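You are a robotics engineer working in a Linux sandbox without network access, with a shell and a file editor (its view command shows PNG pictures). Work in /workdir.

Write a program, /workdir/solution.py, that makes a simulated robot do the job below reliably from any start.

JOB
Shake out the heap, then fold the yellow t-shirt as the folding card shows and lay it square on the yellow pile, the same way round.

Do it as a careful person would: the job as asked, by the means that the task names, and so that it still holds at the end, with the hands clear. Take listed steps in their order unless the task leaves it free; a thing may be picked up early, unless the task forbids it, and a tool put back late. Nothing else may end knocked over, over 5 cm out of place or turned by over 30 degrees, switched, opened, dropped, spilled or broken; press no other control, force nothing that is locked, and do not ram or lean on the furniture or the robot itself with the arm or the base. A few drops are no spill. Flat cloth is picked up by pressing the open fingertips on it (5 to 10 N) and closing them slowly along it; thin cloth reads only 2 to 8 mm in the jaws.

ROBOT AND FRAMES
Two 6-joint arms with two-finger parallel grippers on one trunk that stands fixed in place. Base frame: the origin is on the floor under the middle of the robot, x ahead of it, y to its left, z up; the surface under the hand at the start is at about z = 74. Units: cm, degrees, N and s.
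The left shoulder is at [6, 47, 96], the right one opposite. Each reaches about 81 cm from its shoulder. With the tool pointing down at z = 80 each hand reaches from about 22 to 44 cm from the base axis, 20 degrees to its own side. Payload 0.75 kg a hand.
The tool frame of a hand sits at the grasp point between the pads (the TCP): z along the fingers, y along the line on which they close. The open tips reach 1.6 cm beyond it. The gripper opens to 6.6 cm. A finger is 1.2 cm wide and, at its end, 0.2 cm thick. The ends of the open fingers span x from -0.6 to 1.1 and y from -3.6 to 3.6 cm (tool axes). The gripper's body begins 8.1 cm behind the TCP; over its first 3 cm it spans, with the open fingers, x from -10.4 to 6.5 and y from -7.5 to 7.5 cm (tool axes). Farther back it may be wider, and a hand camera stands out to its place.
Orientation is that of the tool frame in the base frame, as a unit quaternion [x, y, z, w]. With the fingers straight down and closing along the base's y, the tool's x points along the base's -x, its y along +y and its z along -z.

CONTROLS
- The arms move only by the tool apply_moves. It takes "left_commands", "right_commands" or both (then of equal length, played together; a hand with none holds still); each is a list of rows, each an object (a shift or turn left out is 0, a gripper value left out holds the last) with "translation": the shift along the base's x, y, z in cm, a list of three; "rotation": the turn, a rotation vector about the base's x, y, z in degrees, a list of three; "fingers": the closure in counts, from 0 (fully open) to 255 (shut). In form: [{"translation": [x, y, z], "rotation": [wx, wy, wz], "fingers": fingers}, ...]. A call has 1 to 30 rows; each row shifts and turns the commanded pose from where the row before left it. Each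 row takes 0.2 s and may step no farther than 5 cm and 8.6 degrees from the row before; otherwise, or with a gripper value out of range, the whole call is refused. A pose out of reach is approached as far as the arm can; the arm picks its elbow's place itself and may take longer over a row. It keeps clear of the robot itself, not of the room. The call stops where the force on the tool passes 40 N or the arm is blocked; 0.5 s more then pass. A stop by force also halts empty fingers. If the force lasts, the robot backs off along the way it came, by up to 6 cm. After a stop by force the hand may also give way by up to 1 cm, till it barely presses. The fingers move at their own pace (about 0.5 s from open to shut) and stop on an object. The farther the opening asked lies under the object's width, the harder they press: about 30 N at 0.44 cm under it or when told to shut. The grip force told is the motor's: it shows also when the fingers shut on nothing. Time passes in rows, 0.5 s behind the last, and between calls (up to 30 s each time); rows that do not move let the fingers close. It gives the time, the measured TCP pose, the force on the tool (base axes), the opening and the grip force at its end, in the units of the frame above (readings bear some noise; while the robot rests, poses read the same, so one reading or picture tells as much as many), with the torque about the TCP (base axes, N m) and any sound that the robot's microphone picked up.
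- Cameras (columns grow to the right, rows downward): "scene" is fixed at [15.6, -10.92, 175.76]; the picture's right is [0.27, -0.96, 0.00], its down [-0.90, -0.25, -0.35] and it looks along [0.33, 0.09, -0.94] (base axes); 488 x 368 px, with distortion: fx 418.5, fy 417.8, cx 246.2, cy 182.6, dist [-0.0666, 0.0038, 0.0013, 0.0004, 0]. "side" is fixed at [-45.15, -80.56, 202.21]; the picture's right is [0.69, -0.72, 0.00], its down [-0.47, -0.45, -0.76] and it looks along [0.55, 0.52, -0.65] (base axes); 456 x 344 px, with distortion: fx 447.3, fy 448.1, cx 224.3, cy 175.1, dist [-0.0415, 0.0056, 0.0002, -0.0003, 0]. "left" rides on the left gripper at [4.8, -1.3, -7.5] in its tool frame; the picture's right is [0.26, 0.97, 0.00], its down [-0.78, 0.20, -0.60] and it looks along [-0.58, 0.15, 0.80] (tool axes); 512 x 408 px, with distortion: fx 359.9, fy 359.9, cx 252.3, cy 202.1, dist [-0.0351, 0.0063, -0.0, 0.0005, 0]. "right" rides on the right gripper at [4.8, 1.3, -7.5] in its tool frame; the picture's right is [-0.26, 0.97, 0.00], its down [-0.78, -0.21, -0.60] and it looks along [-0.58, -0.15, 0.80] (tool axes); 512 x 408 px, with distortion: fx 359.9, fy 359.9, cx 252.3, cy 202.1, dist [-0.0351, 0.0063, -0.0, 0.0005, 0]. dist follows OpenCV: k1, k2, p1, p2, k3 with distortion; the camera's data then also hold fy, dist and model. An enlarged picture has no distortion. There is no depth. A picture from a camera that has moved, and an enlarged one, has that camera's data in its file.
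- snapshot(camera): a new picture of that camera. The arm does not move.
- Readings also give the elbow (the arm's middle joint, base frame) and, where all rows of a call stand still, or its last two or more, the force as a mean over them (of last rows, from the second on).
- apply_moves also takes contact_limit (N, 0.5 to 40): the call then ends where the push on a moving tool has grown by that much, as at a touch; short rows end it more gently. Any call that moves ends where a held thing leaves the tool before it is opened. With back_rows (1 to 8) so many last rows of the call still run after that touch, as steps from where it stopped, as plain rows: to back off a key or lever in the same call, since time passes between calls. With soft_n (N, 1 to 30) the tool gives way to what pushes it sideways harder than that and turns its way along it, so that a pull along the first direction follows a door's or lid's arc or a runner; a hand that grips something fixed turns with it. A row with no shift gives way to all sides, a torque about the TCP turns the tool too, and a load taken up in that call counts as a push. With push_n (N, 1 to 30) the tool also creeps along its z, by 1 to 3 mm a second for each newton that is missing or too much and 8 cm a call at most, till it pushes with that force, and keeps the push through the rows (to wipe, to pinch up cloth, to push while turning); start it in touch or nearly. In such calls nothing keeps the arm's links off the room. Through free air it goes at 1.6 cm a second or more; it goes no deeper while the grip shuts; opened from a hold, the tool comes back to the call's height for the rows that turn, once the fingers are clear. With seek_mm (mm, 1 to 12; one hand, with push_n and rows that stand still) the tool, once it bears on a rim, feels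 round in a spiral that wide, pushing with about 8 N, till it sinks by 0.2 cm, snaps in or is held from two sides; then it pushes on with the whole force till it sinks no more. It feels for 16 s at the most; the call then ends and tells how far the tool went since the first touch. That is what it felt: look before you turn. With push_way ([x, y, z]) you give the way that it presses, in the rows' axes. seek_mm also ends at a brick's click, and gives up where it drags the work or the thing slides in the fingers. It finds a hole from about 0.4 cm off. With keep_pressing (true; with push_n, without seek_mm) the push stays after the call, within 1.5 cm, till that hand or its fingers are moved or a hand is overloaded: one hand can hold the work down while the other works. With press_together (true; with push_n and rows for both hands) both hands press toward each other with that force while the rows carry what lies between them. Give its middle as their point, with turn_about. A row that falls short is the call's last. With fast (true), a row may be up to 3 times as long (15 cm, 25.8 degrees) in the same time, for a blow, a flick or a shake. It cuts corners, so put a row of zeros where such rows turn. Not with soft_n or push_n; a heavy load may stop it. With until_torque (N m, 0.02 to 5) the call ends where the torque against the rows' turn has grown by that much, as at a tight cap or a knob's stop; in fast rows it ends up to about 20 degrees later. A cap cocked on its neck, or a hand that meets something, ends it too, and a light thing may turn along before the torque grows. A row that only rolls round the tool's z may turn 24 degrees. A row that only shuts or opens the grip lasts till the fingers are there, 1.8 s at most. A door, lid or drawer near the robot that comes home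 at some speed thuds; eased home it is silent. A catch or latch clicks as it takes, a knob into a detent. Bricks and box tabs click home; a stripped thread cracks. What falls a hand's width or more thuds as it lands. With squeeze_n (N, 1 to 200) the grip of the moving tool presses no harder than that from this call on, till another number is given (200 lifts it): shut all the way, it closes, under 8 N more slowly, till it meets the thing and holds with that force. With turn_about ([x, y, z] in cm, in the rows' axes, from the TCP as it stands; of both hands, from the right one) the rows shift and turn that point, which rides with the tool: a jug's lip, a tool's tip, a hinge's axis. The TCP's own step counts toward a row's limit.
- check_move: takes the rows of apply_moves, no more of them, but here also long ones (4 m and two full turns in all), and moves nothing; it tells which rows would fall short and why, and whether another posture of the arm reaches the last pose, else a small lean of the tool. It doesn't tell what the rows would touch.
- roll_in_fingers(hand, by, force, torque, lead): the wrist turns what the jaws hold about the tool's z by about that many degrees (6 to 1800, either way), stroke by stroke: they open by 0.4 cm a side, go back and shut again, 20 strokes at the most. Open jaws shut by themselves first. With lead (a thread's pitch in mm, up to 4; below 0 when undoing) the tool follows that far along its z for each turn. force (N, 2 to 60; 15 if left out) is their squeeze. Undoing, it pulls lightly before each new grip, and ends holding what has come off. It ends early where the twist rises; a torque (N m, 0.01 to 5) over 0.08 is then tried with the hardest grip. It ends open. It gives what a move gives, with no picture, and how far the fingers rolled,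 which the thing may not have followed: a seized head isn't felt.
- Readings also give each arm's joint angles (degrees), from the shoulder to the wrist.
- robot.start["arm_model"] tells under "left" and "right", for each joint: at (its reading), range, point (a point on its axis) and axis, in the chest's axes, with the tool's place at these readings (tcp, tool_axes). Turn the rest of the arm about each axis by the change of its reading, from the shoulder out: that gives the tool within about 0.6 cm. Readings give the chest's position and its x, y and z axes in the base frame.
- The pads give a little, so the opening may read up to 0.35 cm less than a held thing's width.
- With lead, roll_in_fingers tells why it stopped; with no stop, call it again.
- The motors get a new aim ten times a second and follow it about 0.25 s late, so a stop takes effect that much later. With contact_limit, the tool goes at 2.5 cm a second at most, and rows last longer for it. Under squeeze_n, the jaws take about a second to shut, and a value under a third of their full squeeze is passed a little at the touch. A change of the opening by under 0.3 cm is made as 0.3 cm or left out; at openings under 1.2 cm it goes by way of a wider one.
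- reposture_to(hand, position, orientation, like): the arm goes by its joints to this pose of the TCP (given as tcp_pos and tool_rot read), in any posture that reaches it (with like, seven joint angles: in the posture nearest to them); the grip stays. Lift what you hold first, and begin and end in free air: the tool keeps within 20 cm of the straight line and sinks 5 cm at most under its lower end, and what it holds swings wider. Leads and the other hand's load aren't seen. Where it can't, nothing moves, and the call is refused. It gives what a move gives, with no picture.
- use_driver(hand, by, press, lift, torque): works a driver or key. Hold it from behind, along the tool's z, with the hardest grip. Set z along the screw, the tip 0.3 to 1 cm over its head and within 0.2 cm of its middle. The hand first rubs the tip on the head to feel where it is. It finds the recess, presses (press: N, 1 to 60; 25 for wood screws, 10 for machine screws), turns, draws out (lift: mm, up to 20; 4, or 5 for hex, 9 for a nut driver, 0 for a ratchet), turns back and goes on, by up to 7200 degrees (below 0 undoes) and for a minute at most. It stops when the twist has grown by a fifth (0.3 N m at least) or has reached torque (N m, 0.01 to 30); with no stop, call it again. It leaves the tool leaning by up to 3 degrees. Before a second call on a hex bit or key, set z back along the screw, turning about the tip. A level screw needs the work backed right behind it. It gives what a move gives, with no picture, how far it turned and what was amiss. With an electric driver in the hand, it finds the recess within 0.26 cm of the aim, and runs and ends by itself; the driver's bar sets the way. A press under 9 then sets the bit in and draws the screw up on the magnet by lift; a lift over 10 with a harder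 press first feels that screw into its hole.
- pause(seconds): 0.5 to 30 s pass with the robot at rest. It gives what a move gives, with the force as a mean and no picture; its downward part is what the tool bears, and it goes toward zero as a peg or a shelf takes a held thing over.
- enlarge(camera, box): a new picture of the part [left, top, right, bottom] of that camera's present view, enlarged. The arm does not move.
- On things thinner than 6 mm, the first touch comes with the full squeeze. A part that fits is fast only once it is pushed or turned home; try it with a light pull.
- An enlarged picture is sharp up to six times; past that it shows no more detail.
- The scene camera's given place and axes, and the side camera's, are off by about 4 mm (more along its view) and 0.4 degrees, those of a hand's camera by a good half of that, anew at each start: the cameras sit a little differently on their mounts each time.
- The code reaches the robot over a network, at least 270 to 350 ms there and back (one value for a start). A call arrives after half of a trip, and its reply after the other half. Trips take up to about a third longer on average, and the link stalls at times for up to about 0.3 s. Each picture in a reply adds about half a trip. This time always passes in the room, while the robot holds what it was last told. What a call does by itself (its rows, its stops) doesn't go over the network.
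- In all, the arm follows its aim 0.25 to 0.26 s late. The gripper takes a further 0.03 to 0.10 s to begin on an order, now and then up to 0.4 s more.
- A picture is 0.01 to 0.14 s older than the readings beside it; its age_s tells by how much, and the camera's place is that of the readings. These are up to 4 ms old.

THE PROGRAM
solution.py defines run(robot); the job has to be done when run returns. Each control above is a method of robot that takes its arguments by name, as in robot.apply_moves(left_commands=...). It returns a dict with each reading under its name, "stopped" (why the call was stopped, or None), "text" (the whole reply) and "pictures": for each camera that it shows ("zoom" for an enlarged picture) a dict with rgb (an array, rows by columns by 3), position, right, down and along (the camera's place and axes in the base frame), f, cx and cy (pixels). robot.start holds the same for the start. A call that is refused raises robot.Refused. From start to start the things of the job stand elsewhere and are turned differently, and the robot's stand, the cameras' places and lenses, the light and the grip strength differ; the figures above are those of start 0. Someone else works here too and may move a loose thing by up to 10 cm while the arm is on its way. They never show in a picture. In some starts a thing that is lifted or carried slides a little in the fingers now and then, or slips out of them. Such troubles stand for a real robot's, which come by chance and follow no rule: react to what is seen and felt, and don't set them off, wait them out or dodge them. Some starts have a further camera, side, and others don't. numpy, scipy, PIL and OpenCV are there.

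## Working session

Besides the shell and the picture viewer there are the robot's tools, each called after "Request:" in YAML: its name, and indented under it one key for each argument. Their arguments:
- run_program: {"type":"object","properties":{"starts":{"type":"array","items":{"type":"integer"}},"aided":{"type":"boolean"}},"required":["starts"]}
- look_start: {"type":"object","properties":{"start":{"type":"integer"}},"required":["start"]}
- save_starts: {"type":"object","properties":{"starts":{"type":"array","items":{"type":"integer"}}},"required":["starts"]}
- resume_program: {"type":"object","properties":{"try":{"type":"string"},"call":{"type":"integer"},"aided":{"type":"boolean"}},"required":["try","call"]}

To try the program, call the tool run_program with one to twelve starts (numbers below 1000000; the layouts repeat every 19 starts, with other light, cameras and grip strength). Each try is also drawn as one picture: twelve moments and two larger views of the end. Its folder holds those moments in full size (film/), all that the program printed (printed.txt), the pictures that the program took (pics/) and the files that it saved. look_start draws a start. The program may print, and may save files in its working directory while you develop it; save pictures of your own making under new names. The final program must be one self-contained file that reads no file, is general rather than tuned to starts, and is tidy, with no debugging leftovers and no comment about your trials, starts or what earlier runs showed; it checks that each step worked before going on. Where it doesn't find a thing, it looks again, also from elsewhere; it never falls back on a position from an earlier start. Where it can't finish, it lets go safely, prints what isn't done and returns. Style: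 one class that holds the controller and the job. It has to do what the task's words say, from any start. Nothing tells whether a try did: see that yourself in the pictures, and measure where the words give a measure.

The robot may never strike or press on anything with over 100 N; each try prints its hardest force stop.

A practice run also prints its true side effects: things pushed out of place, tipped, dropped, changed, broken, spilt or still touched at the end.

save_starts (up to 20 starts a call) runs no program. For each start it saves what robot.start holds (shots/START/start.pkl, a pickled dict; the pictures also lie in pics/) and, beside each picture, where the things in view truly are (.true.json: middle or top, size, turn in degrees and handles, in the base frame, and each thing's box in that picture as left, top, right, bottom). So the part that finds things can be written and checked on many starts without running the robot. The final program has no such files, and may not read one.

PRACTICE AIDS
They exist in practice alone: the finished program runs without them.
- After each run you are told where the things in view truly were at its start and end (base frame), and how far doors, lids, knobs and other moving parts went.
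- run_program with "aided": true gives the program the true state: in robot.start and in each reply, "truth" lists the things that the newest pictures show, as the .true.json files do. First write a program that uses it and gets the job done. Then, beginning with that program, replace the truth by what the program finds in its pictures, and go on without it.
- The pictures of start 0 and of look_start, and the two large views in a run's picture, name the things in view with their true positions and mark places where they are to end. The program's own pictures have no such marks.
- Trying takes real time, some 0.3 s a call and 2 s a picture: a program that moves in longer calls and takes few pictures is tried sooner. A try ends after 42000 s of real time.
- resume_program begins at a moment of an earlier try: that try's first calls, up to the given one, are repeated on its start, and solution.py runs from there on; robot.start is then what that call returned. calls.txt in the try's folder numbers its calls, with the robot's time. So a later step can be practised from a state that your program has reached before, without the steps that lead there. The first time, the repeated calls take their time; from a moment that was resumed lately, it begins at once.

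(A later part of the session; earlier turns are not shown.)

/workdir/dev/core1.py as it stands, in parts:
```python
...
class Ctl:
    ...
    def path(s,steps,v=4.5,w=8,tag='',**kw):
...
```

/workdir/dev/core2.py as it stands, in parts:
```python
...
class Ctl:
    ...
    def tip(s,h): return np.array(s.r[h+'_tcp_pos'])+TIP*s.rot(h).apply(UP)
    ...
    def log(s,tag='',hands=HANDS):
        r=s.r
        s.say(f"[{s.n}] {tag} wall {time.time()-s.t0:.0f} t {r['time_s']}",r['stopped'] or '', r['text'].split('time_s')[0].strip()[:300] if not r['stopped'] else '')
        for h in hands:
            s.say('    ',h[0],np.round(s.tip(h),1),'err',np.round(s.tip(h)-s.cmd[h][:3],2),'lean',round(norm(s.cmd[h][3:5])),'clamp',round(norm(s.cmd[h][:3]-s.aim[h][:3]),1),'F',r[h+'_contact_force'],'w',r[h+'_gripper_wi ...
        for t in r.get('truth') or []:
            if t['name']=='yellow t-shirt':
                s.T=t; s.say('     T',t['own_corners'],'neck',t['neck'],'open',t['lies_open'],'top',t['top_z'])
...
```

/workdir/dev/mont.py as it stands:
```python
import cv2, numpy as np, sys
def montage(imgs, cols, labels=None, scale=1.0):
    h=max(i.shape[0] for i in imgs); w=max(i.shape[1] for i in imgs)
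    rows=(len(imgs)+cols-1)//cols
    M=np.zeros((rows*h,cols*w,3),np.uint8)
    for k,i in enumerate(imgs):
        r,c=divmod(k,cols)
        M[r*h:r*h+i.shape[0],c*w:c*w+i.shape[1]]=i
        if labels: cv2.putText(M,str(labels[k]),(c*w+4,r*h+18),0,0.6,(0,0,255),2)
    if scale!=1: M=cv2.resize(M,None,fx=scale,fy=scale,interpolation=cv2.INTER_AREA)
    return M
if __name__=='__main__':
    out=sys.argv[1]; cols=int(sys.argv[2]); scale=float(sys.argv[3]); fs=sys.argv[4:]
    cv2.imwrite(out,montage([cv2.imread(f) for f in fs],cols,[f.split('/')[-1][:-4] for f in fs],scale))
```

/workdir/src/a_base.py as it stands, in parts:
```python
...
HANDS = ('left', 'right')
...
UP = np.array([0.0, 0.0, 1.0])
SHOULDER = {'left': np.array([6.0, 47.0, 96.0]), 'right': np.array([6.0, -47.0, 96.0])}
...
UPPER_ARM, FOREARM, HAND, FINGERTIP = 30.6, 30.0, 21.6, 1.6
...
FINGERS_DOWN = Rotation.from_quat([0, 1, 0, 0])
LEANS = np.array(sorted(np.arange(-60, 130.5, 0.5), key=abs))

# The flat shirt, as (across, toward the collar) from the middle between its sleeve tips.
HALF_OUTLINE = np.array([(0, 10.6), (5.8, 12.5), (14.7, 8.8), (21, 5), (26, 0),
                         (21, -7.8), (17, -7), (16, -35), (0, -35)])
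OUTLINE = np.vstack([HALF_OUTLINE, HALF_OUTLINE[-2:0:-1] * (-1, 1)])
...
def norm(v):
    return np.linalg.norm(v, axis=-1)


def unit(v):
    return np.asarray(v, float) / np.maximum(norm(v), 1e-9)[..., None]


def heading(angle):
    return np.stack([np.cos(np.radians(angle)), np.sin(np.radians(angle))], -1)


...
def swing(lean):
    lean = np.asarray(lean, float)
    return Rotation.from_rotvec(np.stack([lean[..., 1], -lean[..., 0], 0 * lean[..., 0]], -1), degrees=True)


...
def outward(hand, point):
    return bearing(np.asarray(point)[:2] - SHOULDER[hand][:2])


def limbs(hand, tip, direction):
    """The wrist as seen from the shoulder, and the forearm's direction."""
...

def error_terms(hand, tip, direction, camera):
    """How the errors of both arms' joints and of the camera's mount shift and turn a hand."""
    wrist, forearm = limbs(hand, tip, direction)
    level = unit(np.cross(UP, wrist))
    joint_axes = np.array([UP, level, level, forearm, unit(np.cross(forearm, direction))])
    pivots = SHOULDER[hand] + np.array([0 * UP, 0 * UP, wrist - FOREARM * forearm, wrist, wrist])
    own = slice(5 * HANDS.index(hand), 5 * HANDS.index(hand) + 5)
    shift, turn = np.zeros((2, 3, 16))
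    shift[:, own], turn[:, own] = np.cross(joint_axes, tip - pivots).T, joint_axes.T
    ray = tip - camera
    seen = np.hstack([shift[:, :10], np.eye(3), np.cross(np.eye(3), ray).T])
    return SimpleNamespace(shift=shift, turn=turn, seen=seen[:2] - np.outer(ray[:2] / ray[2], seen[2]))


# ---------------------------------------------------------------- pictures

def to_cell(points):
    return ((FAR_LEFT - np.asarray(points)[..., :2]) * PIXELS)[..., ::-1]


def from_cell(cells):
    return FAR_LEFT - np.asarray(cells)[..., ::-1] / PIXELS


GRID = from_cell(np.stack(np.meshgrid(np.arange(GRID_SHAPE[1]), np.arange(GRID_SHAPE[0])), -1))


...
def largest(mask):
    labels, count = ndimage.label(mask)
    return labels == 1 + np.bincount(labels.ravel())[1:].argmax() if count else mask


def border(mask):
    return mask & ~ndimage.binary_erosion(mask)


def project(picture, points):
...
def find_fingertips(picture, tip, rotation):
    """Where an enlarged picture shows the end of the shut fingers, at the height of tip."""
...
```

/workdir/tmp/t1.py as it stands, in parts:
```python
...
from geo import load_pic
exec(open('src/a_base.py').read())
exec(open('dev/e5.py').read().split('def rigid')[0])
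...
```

```bash
cd /workdir; cut -c1-420 runs/011_start0/log.txt | grep -v '^     T' | grep -A7 -E 'CHECK|pinch1' | grep -v -E 'far wall|^--' | head -130
```

```text
CHECK A1 gap0 25.0 every row is in reach
[3] A1 near wall 5 t 6.8  
     l [29.8  4.4 88.1] err [-0.24  0.39  0.11] lean 0 clamp 0.0 F [-1.9, 2.8, -0.7] w 3.0 0.1 q [ 60  31   0  76   2  74 -30]
     r [46.7  3.4 87.2] err [-0.32 -0.56 -0.8 ] lean 35 clamp 0.0 F [-2.9, -1.7, -0.4] w 3.0 0.0 q [ 43  50   0  51  30  59 -58]
   gap 17.0
[5]  wall 7 t 8.6  
     l [25.   4.1 87.7] err [-0.01  0.14 -0.32] lean 0 clamp 0.0 F [1.7, -3.1, -0.2] w 3.0 0.0 q [ 65  28   0  82   2  71 -25]
     r [51.5  3.4 87.2] err [-0.46 -0.58 -0.78] lean 43 clamp 0.0 F [-3.2, -3.4, 1.1] w 3.0 0.0 q [ 39  53   0  49  37  52 -67]
CHECK A2 gap0 25.0 every row is in reach
[7] A2 near wall 9 t 13.0  
     l [29.7  4.5 88.2] err [-0.3   0.46  0.2 ] lean 25 clamp 0.0 F [-1.1, 3.3, -0.1] w 3.0 0.1 q [ 71  25   0  91 -28  59  84]
     r [46.9  3.7 86. ] err [-0.06 -0.33 -2.  ] lean 35 clamp 0.0 F [3.2, 3.2, -0.7] w 3.0 0.1 q [ 43  52   0  49  31  59 -59]
   gap 17.4
[9]  wall 11 t 14.8  
     l [25.   4.1 87.7] err [ 0.01  0.1  -0.33] lean 25 clamp 0.0 F [1.0, -3.3, -1.1] w 3.0 0.0 q [ 77  24   0  94 -29  60  90]
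     r [51.7  3.6 87.3] err [-0.32 -0.42 -0.69] lean 43 clamp 0.0 F [-3.4, -3.3, 0.7] w 3.0 0.0 q [ 39  53   0  48  36  52 -67]
CHECK A3 gap0 25.0 every row is in reach
[11] A3 near wall 13 t 18.1  
     l [29.7  4.1 88.1] err [-0.32  0.13  0.09] lean 0 clamp 0.0 F [-2.3, 3.6, -1.6] w 3.0 0.1 q [61 31  0 77  0 72 61]
     r [46.9  3.7 85.9] err [-0.15 -0.29 -2.11] lean 35 clamp 0.0 F [4.8, 3.4, -1.3] w 3.0 0.1 q [ 43  52   0  50  31  59 -58]
   gap 17.3
[13]  wall 15 t 19.9  
     l [25.2  4.  87.7] err [ 0.15 -0.01 -0.35] lean 0 clamp 0.0 F [1.4, -3.9, 0.4] w 3.0 0.1 q [66 28  0 83  0 70 66]
     r [51.7  3.5 87.2] err [-0.3  -0.55 -0.78] lean 43 clamp 0.0 F [-2.5, -2.4, 1.1] w 3.0 0.0 q [ 39  53   0  49  36  52 -66]
CHECK A4 gap0 25.0 right hand would fall short: row 14 (row 14: the arm would meet the other arm; short by 0.5 cm and 0.0 degrees; another posture of the arm reaches the last pose)
[15] A4 near wall 18 t 23.8  
     l [29.6  4.4 88.1] err [-0.36  0.39  0.09] lean 25 clamp 0.0 F [-2.4, 3.0, -0.4] w 3.0 0.0 q [ 64  17   0 104 -12  36  27]
     r [46.9  3.7 85.9] err [-0.06 -0.26 -2.12] lean 30 clamp 0.0 F [4.4, 4.4, -0.3] w 3.0 0.1 q [52 47  0 58 -4 47  9]
   gap 17.5
[17]  wall 20 t 25.6  
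     l [25.2  4.  87.8] err [ 0.24 -0.03 -0.23] lean 25 clamp 0.0 F [1.3, -3.7, -1.5] w 3.0 0.0 q [ 70  15   0 107 -16  36  36]
     r [51.7  3.5 87.3] err [-0.31 -0.45 -0.66] lean 34 clamp 0.0 F [-3.8, -3.2, 1.0] w 3.0 0.0 q [48 50  0 49 -2 48  4]
CHECK A5 gap0 25.0 left hand would fall short: row 10 (row 10: the arm would meet the other arm; short by 0.3 cm and 0.0 degrees; another posture of the arm reaches the last pose)
[19] A5 near wall 24 t 29.5  
     l [29.7  4.4 88.2] err [-0.3   0.36  0.21] lean 35 clamp 0.0 F [-1.2, 2.7, 0.0] w 3.0 0.0 q [ 75  25   0  95 -41  58  97]
     r [46.9  3.6 85.8] err [-0.1  -0.43 -2.17] lean 35 clamp 0.0 F [3.1, 4.1, -1.1] w 3.0 0.0 q [ 58  48   0  57 -27  50  50]
   gap 17.4
[21]  wall 25 t 31.3  
     l [24.8  4.  87.6] err [-0.19  0.   -0.43] lean 35 clamp 0.0 F [0.4, -3.5, -1.2] w 3.0 0.0 q [ 82  25   0  97 -41  60 102]
     r [51.7  3.3 86.8] err [-0.29 -0.68 -1.18] lean 39 clamp 0.0 F [-2.9, -4.0, 0.6] w 3.0 0.1 q [ 54  51   0  51 -26  47  46]
CHECK B1 gap0 25.0 every row is in reach
[23] B1 near wall 29 t 35.7  
     l [ 29.6 -19.7  87.5] err [-0.42  0.28 -0.54] lean 45 clamp 0.0 F [-2.7, 5.2, 0.8] w 3.0 0.0 q [70 50  0 55  6 31 -6]
     r [ 46.8 -20.3  87.3] err [-0.19 -0.34 -0.69] lean 20 clamp 0.0 F [4.0, 2.0, -0.6] w 3.0 0.0 q [ 25  26   0  88  22  60 -75]
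   gap 17.2
[25]  wall 31 t 37.6  
     l [ 24.6 -19.9  86.1] err [-0.41  0.06 -1.93] lean 45 clamp 0.0 F [2.3, -5.1, 0.1] w 3.0 0.1 q [75 48  0 61 -1 28  2]
     r [ 51.4 -20.1  87.9] err [-0.62 -0.12 -0.14] lean 20 clamp 0.0 F [-3.3, -2.0, 0.3] w 3.0 0.0 q [ 23  34   0  75  21  66 -75]
CHECK B2 gap0 25.0 every row is in reach
[27] B2 near wall 34 t 41.3  
     l [ 29.8 -20.1  87.9] err [-0.22 -0.12 -0.14] lean 45 clamp 0.0 F [0.5, -0.1, 0.4] w 3.0 0.1 q [ 76  53   0  49 -28  39  71]
     r [ 46.9 -20.4  87.2] err [-0.14 -0.36 -0.8 ] lean 20 clamp 0.0 F [3.3, 1.0, -1.1] w 3.0 0.1 q [ 30  20   0  99   8  43 -20]
   gap 17.1
[29]  wall 35 t 43.3  
     l [ 24.7 -19.7  86.3] err [-0.32  0.29 -1.66] lean 41 clamp 0.0 F [0.6, -3.6, 0.2] w 3.0 0.2 q [ 80  53   0  50 -27  44  73]
     r [ 51.5 -20.4  87.8] err [-0.52 -0.38 -0.24] lean 20 clamp 0.0 F [-2.3, -0.9, -0.2] w 3.0 0.1 q [ 28  26   0  88   9  48 -22]
CHECK E1 gap0 25.0 every row is in reach
[31] E1 near wall 38 t 47.7  
     l [30.3 28.3 88.4] err [-0.66  0.31  0.39] lean 20 clamp 0.0 F [-1.9, 1.7, 0.4] w 3.0 0.0 q [ 24  -5   0 131  26  50 -82]
     r [31.1 10.9 87.8] err [ 0.08 -0.15 -0.17] lean 25 clamp 0.0 F [0.3, 0.5, 2.0] w 3.0 0.0 q [ 72  48   0  50 -18  64  57]
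   gap 17.5
[33]  wall 40 t 49.5  
     l [30.8 32.7 88.6] err [-0.2  -0.26  0.59] lean 20 clamp 0.0 F [1.8, -0.8, 0.1] w 3.0 0.1 q [ 15  -7   0 133  26  53 -91]
     r [30.6  6.2 86.5] err [-0.43  0.16 -1.46] lean 20 clamp 0.0 F [2.1, 5.1, 0.4] w 3.0 0.0 q [ 71  43   0  60 -17  66  56]
CHECK E2 gap0 25.0 every row is in reach
[35] E2 near wall 42 t 52.8  
     l [30.6 28.4 88.4] err [-0.36  0.36  0.43] lean 0 clamp 0.0 F [-1.6, 2.3, -1.3] w 3.0 0.0 q [ 36   0   0 122   2  59 -35]
     r [30.9 10.6 87.5] err [-0.05 -0.4  -0.53] lean 19 clamp 0.0 F [-1.6, -4.5, 0.1] w 3.0 0.0 q [67 48  0 48 -1 65 67]
   gap 17.8
[37]  wall 44 t 54.6  
     l [30.8 32.8 88.4] err [-0.19 -0.21  0.35] lean 0 clamp 0.0 F [1.9, -1.0, -1.1] w 3.0 0.2 q [ 29  -4   0 127   2  58 -42]
     r [30.7  5.8 86.4] err [-0.28 -0.2  -1.57] lean 7 clamp 0.0 F [1.9, 1.8, 0.1] w 3.0 0.1 q [65 48  0 49 -1 77 66]
CHECK E3 gap0 25.0 every row is in reach
[39] E3 near wall 46 t 58.3  
     l [30.6 28.5 88.5] err [-0.39  0.45  0.53] lean 0 clamp 0.0 F [-2.0, 1.9, 0.0] w 3.0 0.1 q [  37    1    0  121    0   61 -114]
     r [31.2 10.4 87.5] err [ 0.19 -0.58 -0.55] lean 19 clamp 0.0 F [-1.8, -3.2, -0.6] w 3.0 0.0 q [67 48  0 50 -1 64 67]
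   gap 18.1
[41]  wall 48 t 60.1  
     l [30.9 32.9 88.7] err [-0.06 -0.15  0.65] lean 0 clamp 0.0 F [1.4, -1.7, -0.5] w 3.0 0.1 q [  29   -3    0  125    0   60 -121]
     r [30.8  5.7 86.5] err [-0.18 -0.3  -1.53] lean 7 clamp 0.0 F [1.6, 4.0, -0.4] w 3.0 0.1 q [65 48  0 50 -1 76 65]
CHECK E4 gap0 25.0 every row is in reach
[43] E4 near wall 51 t 64.2  
     l [ 51.9  28.1 102. ] err [-0.1   0.1   0.02] lean 0 clamp 0.0 F [-4.5, 1.4, -1.9] w 3.0 0.0 q [ 22  32   0  48   1 102 -68]
     r [ 52.5  10.9 101.4] err [ 0.53 -0.12 -0.64] lean 62 clamp 0.0 F [0.0, 0.8, 1.7] w 3.0 0.1 q [51 45  0 47 -1 27 52]
   gap 17.2
[45]  wall 52 t 66.0  
     l [ 52.2  32.6 101.4] err [ 0.17 -0.43 -0.61] lean 0 clamp 0.0 F [4.6, -1.9, 0.5] w 3.0 0.0 q [ 17  29   0  55   1 100 -73]
     r [52.3  6.3 99.5] err [ 0.34  0.27 -2.45] lean 50 clamp 0.0 F [2.3, 3.0, -0.4] w 3.0 0.1 q [49 42  0 48  0 42 50]
[48] pinch1 wall 58 t 73.9  
     l [58.6  9.  74.1] err [ 0.18  1.2  -0.54] lean 22 clamp 0.0 F [-6.0, 5.7, 7.6] w 0.0 23.2 q [36 61  0 51  1 46 -1]
     r [ 45.  -33.5  74. ] err [-0.31 -1.57 -0.21] lean 0 clamp 0.0 F [-4.6, -6.2, 9.3] w 0.0 22.8 q [ 19  33   0 105   0  42  -1]
time_s: 73.9
left_tcp_pos: [58.17, 9.41, 75.54]
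left_tool_rot: [0.302, 0.934, -0.065, 0.177]
left_contact_force: [-6.0, 5.7, 7.6]
left_mean force: [-5.6, 5.14, 5.53]
```

```bash
cd /workdir; cut -c1-300 runs/011_start0/log.txt | grep -v '^     T' | tail -42; tail -8 runs/011_start0/calls.txt | cut -c1-600
```

```text
   gap 17.2
[45]  wall 52 t 66.0  
     l [ 52.2  32.6 101.4] err [ 0.17 -0.43 -0.61] lean 0 clamp 0.0 F [4.6, -1.9, 0.5] w 3.0 0.0 q [ 17  29   0  55   1 100 -73]
     r [52.3  6.3 99.5] err [ 0.34  0.27 -2.45] lean 50 clamp 0.0 F [2.3, 3.0, -0.4] w 3.0 0.1 q [49 42  0 48  0 42 50]
[46] park wall 54 t 68.9  
     l [ 20.4  61.8 104.4] err [ 0.44 -0.18  0.35] lean 0 clamp 0.0 F [0.6, 2.3, 1.3] w 3.0 0.1 q [-47 -29   0 118   1  91  -1]
     r [ 19.3 -65.4 104.3] err [-0.73  0.62  0.33] lean 0 clamp 0.0 F [-1.1, 0.3, -0.8] w 3.0 0.1 q [-54 -25   0 114   0  91  -1]
[47] over wall 56 t 71.8  
     l [57.5  8.2 76.1] err [-0.46  0.15  0.3 ] lean 21 clamp 0.0 F [0.1, 1.4, 0.2] w 3.5 0.1 q [37 59  0 51  2 49 -1]
     r [ 44.7 -32.1  76.5] err [-0.29 -0.1   0.73] lean 0 clamp 0.0 F [0.3, -0.4, 0.7] w 3.5 0.0 q [ 21  30   0 105   1  45   0]
[48] pinch1 wall 58 t 73.9  
     l [58.6  9.  74.1] err [ 0.18  1.2  -0.54] lean 22 clamp 0.0 F [-6.0, 5.7, 7.6] w 0.0 23.2 q [36 61  0 51  1 46 -1]
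     r [ 45.  -33.5  74. ] err [-0.31 -1.57 -0.21] lean 0 clamp 0.0 F [-4.6, -6.2, 9.3] w 0.0 22.8 q [ 19  33   0 105   0  42  -1]
time_s: 73.9
left_tcp_pos: [58.17, 9.41, 75.54]
left_tool_rot: [0.302, 0.934, -0.065, 0.177]
left_contact_force: [-6.0, 5.7, 7.6]
left_mean force: [-5.6, 5.14, 5.53]
left_wrist_torque: [0.13, 0.06, -0.03]
left_gripper_width: 0.0
left_grasp_force: 23.2
left_joint angles: [35.5, 60.9, 0.0, 51.1, 1.3, 46.4, -1.2]
left_elbow: [29.68, 30.09, 105.39]
right_tcp_pos: [44.99, -33.47, 75.56]
right_tool_rot: [-0.168, 0.986, 0.002, -0.002]
right_contact_force: [-4.6, -6.2, 9.3]
right_mean force: [-3.7, -5.35, 8.06]
right_wrist_torque: [-0.1, -0.03, -0.05]
right_gripper_width: 0.0
right_grasp_force: 22.8
right_joint angles: [19.0, 33.0, 0.0, 105.2, 0.4, 42.0, -0.6]
right_elbow: [26.2, -39.99, 117.9]
left joints allow a turn about the tool's z of: [170.0, -170.0]
right joints allow a turn about the tool's z of: [170.0, -170.0]
chest position: [-0.03, 0.0, 95.99]
chest axes: [[1.0, 0.0, 0.0004], [0.0, 1.0, 0.0], [-0.0004, 0.0, 1.0]]
[49] release wall 60 t 75.8  
     l [57.3  8.2 79.5] err [-1.15  0.36 -1.98] lean 22 clamp 0.0 F [0.0, 1.1, -1.5] w 3.0 0.1 q [37 56  0 50  2 54 -1]
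     r [ 44.3 -32.   80.7] err [-0.98 -0.09 -0.63] lean 0 clamp 0.0 F [-0.3, -1.5, -1.9] w 3.0 0.2 q [ 21  25   0 103   1  54   0]
[50] park wall 61 t 78.1  
     l [ 20.1  61.6 104.6] err [ 0.06 -0.44  0.56] lean 0 clamp 0.0 F [-0.6, 0.5, -1.1] w 3.0 0.1 q [-47 -30   0 117   1  93   0]
     r [ 19.1 -65.7 104.8] err [-0.92  0.34  0.82] lean 0 clamp 0.0 F [-1.3, 1.1, -1.9] w 3.0 0.0 q [-56 -25   0 114   1  91  -2]
54 64.2 s apply_moves
55 64.5 s snapshot
56 66.0 s apply_moves
57 68.9 s apply_moves
58 71.8 s apply_moves
59 73.9 s apply_moves
60 75.8 s apply_moves
61 78.1 s apply_moves
```

```bash
cd /workdir; for s in 1 4 5 11 12 14 16; do echo == $s; grep -v '^     T' runs/008_start$s/log.txt | grep -A4 -E '^  grips' | cut -c1-150 | grep -v -E 'wall|^--' | head -9; done
```

```text
== 1
  grips {'right': [44.0, 7.6, 74.0, 23.6, 15.1, 32.7]}
     r [43.6  7.1 75.6] err [-0.42 -0.46 -0.21] lean 28 clamp 0.0 F [-0.4, -1.0, 1.7] w 3.49 0.0 q [ 59  60   0  52 -16  44  35]
     r [44.6  7.8 75. ] err [ 0.15 -0.3  -0.1 ] lean 29 clamp 0.0 F [-1.7, -4.1, 7.7] w 0.01 0.7 q [ 58  61   0  51 -18  41  36]
  grips {'right': [44.2, 6.8, 74.0, 23.5, 13.3, 29.6]}
     r [43.7  6.6 76.1] err [-0.59 -0.19  0.27] lean 27 clamp 0.0 F [0.2, 0.0, 1.6] w 3.51 0.0 q [ 59  59   0  52 -17  46  38]
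     r [44.7  6.9 75.1] err [-0.15 -0.08  0.49] lean 28 clamp 0.0 F [-3.0, -3.8, 7.1] w 0.18 0.1 q [ 58  61   0  51 -18  43  39]
  grips {'left': [50.7, -7.0, 74.0, 31.8, -22.6, -35.4]}
     l [50.7 -6.6 76.4] err [0.05 0.45 0.6 ] lean 39 clamp 0.0 F [-1.8, 3.6, 5.2] w 3.49 0.1 q [ 53  61   0  53 -21  30  32]
     l [51.3 -7.1 76. ] err [0.65 0.37 1.67] lean 39 clamp 0.0 F [0.8, 0.8, 8.0] w 0.38 3.8 q [ 53  63   0  50 -22  29  33]
== 4
  grips {'right': [41.7, 6.5, 74.0, 22.4, 8.7, 21.2]}
     r [41.4  6.2 76. ] err [-0.35 -0.25  0.21] lean 24 clamp 0.0 F [1.0, 0.6, 1.1] w 3.5 0.1 q [ 61  59   0  52 -19  51  49]
     r [42.   6.9 74.8] err [-0.12  0.15  0.11] lean 25 clamp 0.0 F [-1.5, -2.8, 8.9] w 0.48 33.5 q [ 61  61   0  51 -20  48  50]
  grips {'left': [35.9, -1.5, 74.0, 0.0, 0.0, 6.6]}
     l [35.9 -1.1 76. ] err [0.04 0.34 0.23] lean 0 clamp 0.0 F [0.5, -0.5, 1.6] w 3.5 0.1 q [58 56  0 54  0 70 65]
     l [36.  -1.7 74.5] err [ 0.12  0.14 -0.22] lean 0 clamp 0.0 F [-0.5, 0.2, 7.5] w 0.18 32.7 q [59 59  0 52  0 69 65]
  grips {'right': [47.4, -12.3, 74.0, -0.0, 0.0, 99.9]}
     r [ 47.2 -12.6  75.7] err [-0.25 -0.25 -0.06] lean 0 clamp 0.0 F [0.2, 0.7, 0.5] w 3.52 0.1 q [ 39  51   0  64   1  66 -61]
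     r [ 47.6 -12.3  74.4] err [-0.12 -0.23 -0.61] lean 0 clamp 0.0 F [-0.1, 0.0, 6.3] w 0.39 12.8 q [ 39  53   0  63   1  64 -61]
== 5
  grips {'right': [39.3, 9.5, 74.0, 23.5, 13.3, 29.5]}
     r [39.4  9.  75.8] err [ 0.12 -0.59 -0.05] lean 27 clamp 0.0 F [-0.6, -2.5, -0.2] w 3.52 0.1 q [ 64  60   0  52 -20  48  45]
     r [39.5  9.7 74.5] err [ 0.29 -0.42 -0.47] lean 28 clamp 0.0 F [-1.6, -4.6, 6.4] w 0.36 32.2 q [ 64  61   0  52 -21  44  47]
  grips {'left': [36.7, 0.1, 74.0, 0.0, 0.0, 5.7]}
     l [36.9  0.2 76. ] err [0.25 0.06 0.18] lean 0 clamp 0.0 F [-0.2, 0.2, -0.1] w 3.52 0.0 q [57 55  0 56 -1 69 63]
     l [36.7 -0.2 74.2] err [ 0.31 -0.3  -0.52] lean 0 clamp 0.0 F [1.5, -1.3, 6.9] w 0.48 3.3 q [57 57  0 56 -1 66 63]
  grips {'right': [26.6, -31.7, 74.0, 0.0, -0.0, -30.8]}
     r [ 26.9 -31.6  77. ] err [0.3  0.1  1.17] lean 0 clamp 0.0 F [0.9, 0.7, 0.3] w 3.48 0.0 q [ 37   9   0 141  -1  28  68]
     r [ 26.7 -31.7  74.4] err [0.5  0.07 0.7 ] lean 0 clamp 0.0 F [-0.6, -0.7, 8.2] w 0.2 20.6 q [ 37  15   0 142  -1  22  68]
== 11
  grips {'right': [47.8, -1.8, 74.0, 15.9, 1.3, 4.7]}
     r [47.8 -1.9 75.5] err [-0.06 -0.14 -0.34] lean 16 clamp 0.0 F [-0.1, -1.0, -0.3] w 3.5 0.1 q [ 51  60   0  49 -14  61  52]
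     r [48.1 -1.5 74.2] err [ 0.2   0.14 -0.99] lean 16 clamp 0.0 F [-2.3, -1.9, 7.0] w 0.51 23.3 q [ 51  61   0  49 -14  58  53]
  grips {'left': [37.1, -0.3, 74.0, 0.0, 0.0, 3.3]}
     l [37.  -0.5 76.5] err [-0.1  -0.22  0.7 ] lean 0 clamp 0.0 F [0.3, -0.7, 1.4] w 3.5 0.0 q [57 56  0 53  0 70 60]
     l [37.1 -0.5 73.7] err [-0.12 -0.39 -0.49] lean 0 clamp 0.0 F [-1.6, 1.2, 7.2] w 0.34 3.5 q [57 58  0 55  0 66 60]
  grips {'right': [53.7, -11.4, 74.0, -0.8, 11.0, 94.3]}
     r [ 53.5 -11.6  75.7] err [-0.17 -0.18 -0.12] lean 11 clamp 0.0 F [-2.8, -1.6, 0.3] w 3.54 0.1 q [ 33  60   0  47  11  69 -65]
     r [ 54.  -11.1  74.6] err [ 0.16  0.08 -0.38] lean 11 clamp 0.0 F [-1.3, 0.4, 6.4] w 0.31 20.8 q [ 33  62   0  46  12  67 -66]
== 12
  grips {'left': [42.2, 20.5, 74.0, 0.0, 0.0, 6.3]}
     l [41.8 20.6 76.2] err [-0.39  0.09  0.43] lean 0 clamp 0.0 F [-0.2, 0.1, 0.2] w 3.49 0.0 q [37 34  0 97 -1 49 44]
     l [42.  20.5 74.3] err [-0.64  0.1   0.72] lean 0 clamp 0.0 F [-4.0, 2.1, 10.3] w 3.51 0.3 q [37 37  0 96 -1 47 43]
  grips {'right': [38.3, 1.0, 74.0, 2.0, 0.1, 3.6]}
     r [38.   0.9 76.4] err [-0.29 -0.14  0.56] lean 2 clamp 0.0 F [-1.5, -1.7, 0.9] w 3.49 0.1 q [57 57  0 51 -2 70 54]
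     r [38.2  1.2 74.4] err [-0.33  0.08  1.  ] lean 2 clamp 0.0 F [-1.7, -0.7, 7.4] w 3.51 0.3 q [57 59  0 51 -2 67 54]
  grips {'left': [36.4, 2.8, 74.0, 0.0, 0.0, 7.0]}
     l [36.6  3.  75.9] err [0.18 0.2  0.14] lean 0 clamp 0.0 F [0.7, -1.1, 0.4] w 3.49 0.1 q [56 50  0 67 -1 64 63]
     l [36.5  2.8 74.2] err [0.32 0.17 0.37] lean 0 clamp 0.0 F [-0.3, -0.1, 5.1] w 3.49 0.1 q [56 52  0 67 -1 62 63]
== 14
  grips {'right': [47.1, 5.8, 74.0, 28.2, 12.9, 24.6]}
     r [46.8  5.4 75.6] err [-0.27 -0.39 -0.2 ] lean 31 clamp 0.0 F [0.6, -1.5, 0.5] w 3.5 0.0 q [ 57  61   0  51 -24  44  46]
     r [47.3  6.2 74.6] err [-0.07 -0.01 -0.51] lean 32 clamp 0.0 F [-1.8, -2.0, 7.0] w 0.54 5.8 q [ 57  63   0  50 -25  41  48]
  grips {'left': [39.4, -6.3, 74.0, 16.3, -7.7, -25.4]}
     l [38.9 -5.8 75.6] err [-0.46  0.45 -0.21] lean 18 clamp 0.0 F [-2.1, 4.6, 1.3] w 3.5 0.1 q [ 61  59   0  51 -12  56  40]
     l [39.8 -7.1 74.5] err [-0.07 -0.32 -0.57] lean 19 clamp 0.0 F [-0.7, 1.1, 6.5] w 0.39 5.2 q [ 61  61   0  50 -12  53  41]
  grips {'right': [56.3, -13.7, 74.0, 1.9, 11.9, 81.1]}
     r [ 55.9 -14.1  75.5] err [-0.37 -0.45 -0.27] lean 12 clamp 0.0 F [-1.8, -1.4, 1.1] w 3.54 0.1 q [ 30  59   0  50  11  65 -55]
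     r [ 56.8 -13.3  74.1] err [ 0.14 -0.1  -1.06] lean 13 clamp 0.0 F [-1.2, -0.8, 7.7] w 0.32 27.1 q [ 30  61   0  49  12  61 -56]
== 16
  grips {'left': [47.3, 17.4, 74.0, 0.0, 0.0, 11.9]}
     l [47.3 17.6 76.3] err [-0.04  0.12  0.51] lean 0 clamp 0.0 F [0.0, 0.4, 1.2] w 3.5 0.0 q [36 44  0 78  0 58 48]
     l [47.5 17.5 74.4] err [0.16 0.13 0.03] lean 0 clamp 0.0 F [-1.1, 1.5, 8.5] w 0.32 33.3 q [36 46  0 78  0 55 48]
  grips {'right': [37.9, 0.5, 74.0, 0.0, 0.0, 8.6]}
     r [38.3  0.6 76.3] err [0.43 0.08 0.45] lean 0 clamp 0.0 F [1.4, 0.3, 1.2] w 3.5 0.0 q [56 58  0 49  0 72 47]
     r [38.2  0.6 74.7] err [0.74 0.13 0.23] lean 0 clamp 0.0 F [-0.3, -1.5, 6.6] w 0.19 32.5 q [56 59  0 50  0 69 47]
  grips {'left': [42.6, 9.8, 74.0, 0.0, -0.0, -3.0]}
     l [42.5  9.8 76. ] err [-0.14  0.02  0.17] lean 0 clamp 0.0 F [0.4, -1.3, 1.3] w 3.48 0.0 q [46 46  0 73  0 60 43]
     l [42.6  9.5 74.6] err [-0.12 -0.24 -0.17] lean 0 clamp 0.0 F [-1.2, -0.2, 6.2] w 0.67 3.9 q [46 48  0 73  0 58 42]
```

```bash
cd /workdir; python - <<'E'
import re
s=open('src/a_base.py').read()
old=s[s.index('def error_terms'):s.index('# ---------------------------------------------------------------- pictures')]
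new='''def error_terms(hand, tip, direction, camera):
    """How errors of the arms' joints and of the camera's mount shift and turn a hand, and what of it shows."""
    wrist, forearm = limbs(hand, tip, direction)
    level = unit(np.cross(UP, wrist))
    joint_axes = np.array([UP, level, level, forearm, unit(np.cross(forearm, direction))])
    pivots = SHOULDER[hand] + np.array([0 * UP, 0 * UP, wrist - FOREARM * forearm, wrist, wrist])
    own = slice(5 * HANDS.index(hand), 5 * HANDS.index(hand) + 5)
    shift, turn = np.zeros((2, 3, len(ERROR_SIZES)))
    shift[:, own], turn[:, own] = np.cross(joint_axes, tip - pivots).T, joint_axes.T
    ray = tip - camera
    along_ray = np.column_stack([np.eye(2), -ray[:2] / ray[2]])
    shift[:2, 10:] = along_ray @ np.hstack([np.eye(3), np.cross(np.eye(3), ray).T])
    return SimpleNamespace(shift=shift, turn=turn, seen=along_ray @ shift)


def fit_errors(terms, measured):
    """The most plausible errors that explain the measurements; stray ones count for little."""
    terms, measured = np.array(terms) * ERROR_SIZES / 0.12, np.array(measured) / 0.12
    weight = np.ones(len(measured))
    for _ in range(10):
        errors = np.linalg.solve(terms.T * weight @ terms + np.eye(len(ERROR_SIZES)), terms.T * weight @ measured)
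        weight = 1 / (1 + ((terms @ errors - measured) / 2) ** 2)
    return errors * ERROR_SIZES


'''
s=s.replace(old,new)
s=s.replace("LEANS = np.array(sorted(np.arange(-60, 130.5, 0.5), key=abs))\n","""LEANS = np.array(sorted(np.arange(-60, 130.5, 0.5), key=abs))

# Likely errors: five joints of each arm, then the scene camera's place and direction.
ERROR_SIZES = np.r_[np.radians([1.5, 1.0, 1.0, 3.5, 2.0] * 2), [0.4] * 3, np.radians([0.4] * 3)]
""")
open('src/a_base.py','w').write(s)
E
cat > tmp/t2.py <<'E'
import sys,time,pickle,re
exec(open('src/a_base.py').read())
allz=[]
for s in (0,1,3,4,5,9,11,12,14,16,17,26):
    out=pickle.load(open(f'runs/010_start{s}/cal.pkl','rb'))[0]
    A=[];b=[];H=[];n={'left':0,'right':0}; tried=0
    for o in out:
        if o['kind']!='tip': continue
        R=Rotation.from_quat(o['quat']); cam=np.array(o['pic']['position']); v=R.inv().apply(unit(cam-o['tip']))
        good=abs(v[1])>=.7 and -.6<=v[0]<=.2
        f=find_fingertips(o['pic'],o['tip'],R); tried+=good
        if f is None: continue
        t=error_terms(o['h'],o['tip'],R.apply(UP),cam); A+=list(t.seen); b+=list(f-o['tip'][:2]); n[o['h']]+=1; H+=[good]*2
    A=np.array(A); b=np.array(b); H=np.array(H); e=fit_errors(A[H],b[H]); r=norm((A@e-b).reshape(-1,2))
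    print(s,n,'good',H.sum()//2,'of',tried,'res',np.round(np.percentile(r,[50,90]),2),np.round(np.degrees(e[:10]),1),np.round(e[10:13],1),np.round(np.degrees(e[13:]),1))
    L=open(f'runs/008_start{s}/log.txt').read().split('\n'); zs=[]
    for i,l in enumerate(L):
        if re.match(r'\[\d+\] pinch',l):
            m=re.match(r'\s+([lr]) \[(.*?)\].*lean (\d+).*F \[.*, (.*?)\] w (\S+)',L[i+1]); h={'l':'left','r':'right'}[m[1]]; tip=np.array(m[2].split(),float); lean=float(m[3])
            d=swing(lean*heading(outward(h,tip)-(20 if h=='right' else -20))).apply(-UP)
            dz=error_terms(h,tip,d,cam).shift[2]@e; zs.append((m[1],tip[2],round(dz,2),lean,float(m[4]))); allz.append((tip[2],dz,lean,float(m[4])))
    print('    ',[(a,float(z),float(d),l) for a,z,d,l,F in zs])
Z=np.array(allz); Z=Z[Z[:,0]<75.3]
print(np.corrcoef(Z[:,0],Z[:,1])[0,1], Z[:,0].mean(),Z[:,0].std(), (Z[:,0]+Z[:,1]).mean(), (Z[:,0]+Z[:,1]).std(), np.polyfit(Z[:,2],Z[:,0]+Z[:,1],1))
E
python tmp/t2.py
```

```text
0 {'left': 16, 'right': 19} good 14 of 22 res [0.07 0.24] [ 0.3  0.1  0.5 -0.8 -1.2 -1.1 -0.3 -0.4  1.5  0.4] [-0.1 -0.   0.1] [ 0.1 -0.   0.2]
     [('r', 74.7, 0.44, 11.0), ('r', 74.8, 0.45, 7.0), ('l', 74.4, -0.29, 0.0), ('r', 74.2, 0.46, 2.0)]
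1 {'left': 14, 'right': 8} good 9 of 27 res [0.13 0.32] [ 2.1 -0.1 -0.6 -2.6  2.3 -1.  -0.9 -0.4  2.6  1.2] [-0.   0.1  0.4] [-0.1 -0.1 -0.4]
     [('r', 75.0, 0.91, 29.0), ('r', 75.1, 0.91, 28.0), ('l', 76.0, -0.07, 39.0), ('r', 74.6, 0.89, 39.0), ('l', 74.3, 0.23, 12.0), ('r', 74.1, 1.02, 0.0)]
3 {'left': 17, 'right': 30} good 18 of 20 res [0.11 0.23] [ 1.1  0.1  0.7 -3.  -0.8 -1.9  0.3  0.   3.5  2. ] [-0.5  0.1  0.4] [0.1 0.4 0.1]
     [('r', 75.0, -0.71, 16.0), ('r', 75.1, -0.68, 15.0), ('r', 75.0, -0.64, 13.0), ('r', 74.9, -0.94, 27.0), ('l', 73.9, -0.44, 0.0)]
4 {'left': 4, 'right': 13} good 5 of 19 res [0.23 1.67] [ 0.7 -0.1  0.1  1.9  0.4  0.8 -0.3  0.3 -4.   1.2] [-0.1 -0.   0.1] [-0.1  0.   0.1]
     [('r', 74.8, 0.14, 25.0), ('l', 74.5, -0.0, 0.0), ('r', 74.4, 0.09, 0.0)]
5 {'left': 17, 'right': 28} good 15 of 20 res [0.1  0.21] [-0.4  0.1  0.4  2.2  0.2  0.6  0.2 -0.  -0.9  0.1] [ 0.   0.4 -0.2] [ 0.8  0.  -0. ]
     [('r', 74.5, -0.14, 28.0), ('l', 74.2, -0.3, 0.0), ('r', 74.4, -0.07, 0.0), ('l', 74.4, -0.28, 20.0), ('r', 74.5, -0.14, 19.0)]
9 {'left': 7, 'right': 16} good 10 of 20 res [0.08 0.16] [-0.5  0.1  0.5  0.  -0.2 -0.3 -0.2  0.2 -1.7  2.7] [-0.1 -0.  -0.1] [-0.   0.   0.2]
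     [('r', 74.9, -0.1, 19.0), ('l', 75.0, -0.49, 37.0), ('r', 74.4, 0.04, 6.0)]
11 {'left': 18, 'right': 18} good 11 of 19 res [0.17 0.42] [ 2.  -0.8  0.6 -4.5 -1.7  1.2 -0.3  0.  -4.3 -0.9] [-0.   0.1  0.2] [ 0.1  0.  -0. ]
     [('r', 74.2, 0.49, 16.0), ('l', 73.7, 0.49, 0.0), ('r', 74.6, 0.4, 11.0)]
12 {'left': 16, 'right': 26} good 16 of 20 res [0.12 0.22] [ 0.1 -0.5  0.   0.1 -0.1 -1.1 -0.4 -0.2  1.5  2.6] [-0.3  0.2  0.5] [0.  0.3 0.5]
     [('l', 74.3, 0.38, 0.0), ('r', 74.4, 0.49, 2.0), ('l', 74.2, 0.45, 0.0), ('r', 74.1, 0.51, 0.0), ('r', 74.1, 0.5, 0.0)]
14 {'left': 5, 'right': 7} good 7 of 22 res [0.13 1.34] [ 0.6 -0.6 -0.2 -0.2  0.5 -0.3 -0.7  0.9  1.5 -2.4] [-0.1  0.   0.3] [ 0.   0.1 -0.2]
     [('r', 74.6, 0.54, 32.0), ('l', 74.5, 0.68, 19.0), ('r', 74.1, 0.42, 13.0)]
16 {'left': 21, 'right': 30} good 17 of 20 res [0.11 0.26] [-0.4 -0.   0.2  1.1 -0.4 -0.7 -0.4 -0.1  0.9  1.2] [ 0.  -0.   0.3] [-0.  -0.2  0.1]
     [('l', 74.4, -0.08, 0.0), ('r', 74.7, 0.46, 0.0), ('l', 74.6, -0.08, 0.0), ('r', 74.5, 0.24, 0.0), ('l', 74.5, -0.05, 8.0)]
17 {'left': 8, 'right': 7} good 8 of 20 res [0.13 0.25] [ 0.9 -0.3  0.2 -1.5 -0.7  0.7 -0.3 -0.1 -2.4  0.1] [-0.2  0.2  0.1] [ 0.4  0.2 -0.1]
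     [('r', 74.7, 0.46, 20.0), ('l', 74.2, 0.17, 0.0), ('r', 74.5, 0.35, 4.0)]
26 {'left': 23, 'right': 20} good 19 of 22 res [0.11 0.21] [-1.   0.3 -0.   2.4  0.9  0.  -0.3  0.1  0.1  1.6] [0.1 0.1 0. ] [-0.   0.1  0.4]
     [('l', 74.4, -0.22, 0.0), ('r', 74.5, 0.11, 13.0), ('r', 74.6, 0.15, 3.0), ('l', 74.3, -0.25, 1.0), ('r', 74.5, 0.05, 21.0), ('l', 74.6, -0.27, 13.0), ('r', 74.6, 0.03, 24.0), ('r', 74.7, 0.01, 46.0), ('r', 74.6, 0.03, 46.0), ('r', 74.6, 0.02, 44.0), ('r', 74.2, 0.21, 0.0), ('r', 74.4, 0.21, 0.0), ('r', 74.5, 0.21, 0.0)]
-0.2507192909292607 74.5 0.29199855803537184 74.63017703575757 0.44395509564841895 [1.03715580e-02 7.45048086e+01]
```

```bash
cd /workdir; cat > tmp/t3.py <<'E'
import sys,time,pickle,re; sys.path.insert(0,'dev')
from mont import montage
exec(open('src/a_base.py').read())
ims=[]
for s in (4,14,17,1,9,11):
    out=pickle.load(open(f'runs/010_start{s}/cal.pkl','rb'))[0]; k=0
    for o in out:
        if o['kind']!='tip': continue
        R=Rotation.from_quat(o['quat']); cam=np.array(o['pic']['position']); v=R.inv().apply(unit(cam-o['tip']))
        if not(abs(v[1])>=.7 and -.6<=v[0]<=.2): continue
        if find_fingertips(o['pic'],o['tip'],R) is not None or k>=7: continue
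        picture=o['pic']
        red, green, blue = np.moveaxis(cv2.GaussianBlur(picture['rgb'].astype(np.float32), (0, 0), 1.5) + 2, -1, 0)
        grey = (red - blue < 0.15 * (red + blue)) & (red < 0.68 * np.percentile(red, 80)) & (blue < 1.25 * green)
        im=picture['rgb'][:,:,::-1].copy(); im[border(largest(ndimage.binary_opening(grey, iterations=2)))]=(0,0,255)
        cv2.circle(im,tuple(int(x) for x in project(picture,o['tip'])),5,(0,255,0),2)
        ims.append(cv2.resize(im,(230,175))); k+=1
    ims+=[ims[0]*0]*(7-k)
cv2.imwrite('tmp/a.png',montage(ims,7,None,1))
E
python tmp/t3.py
```

```text
(no output)
```

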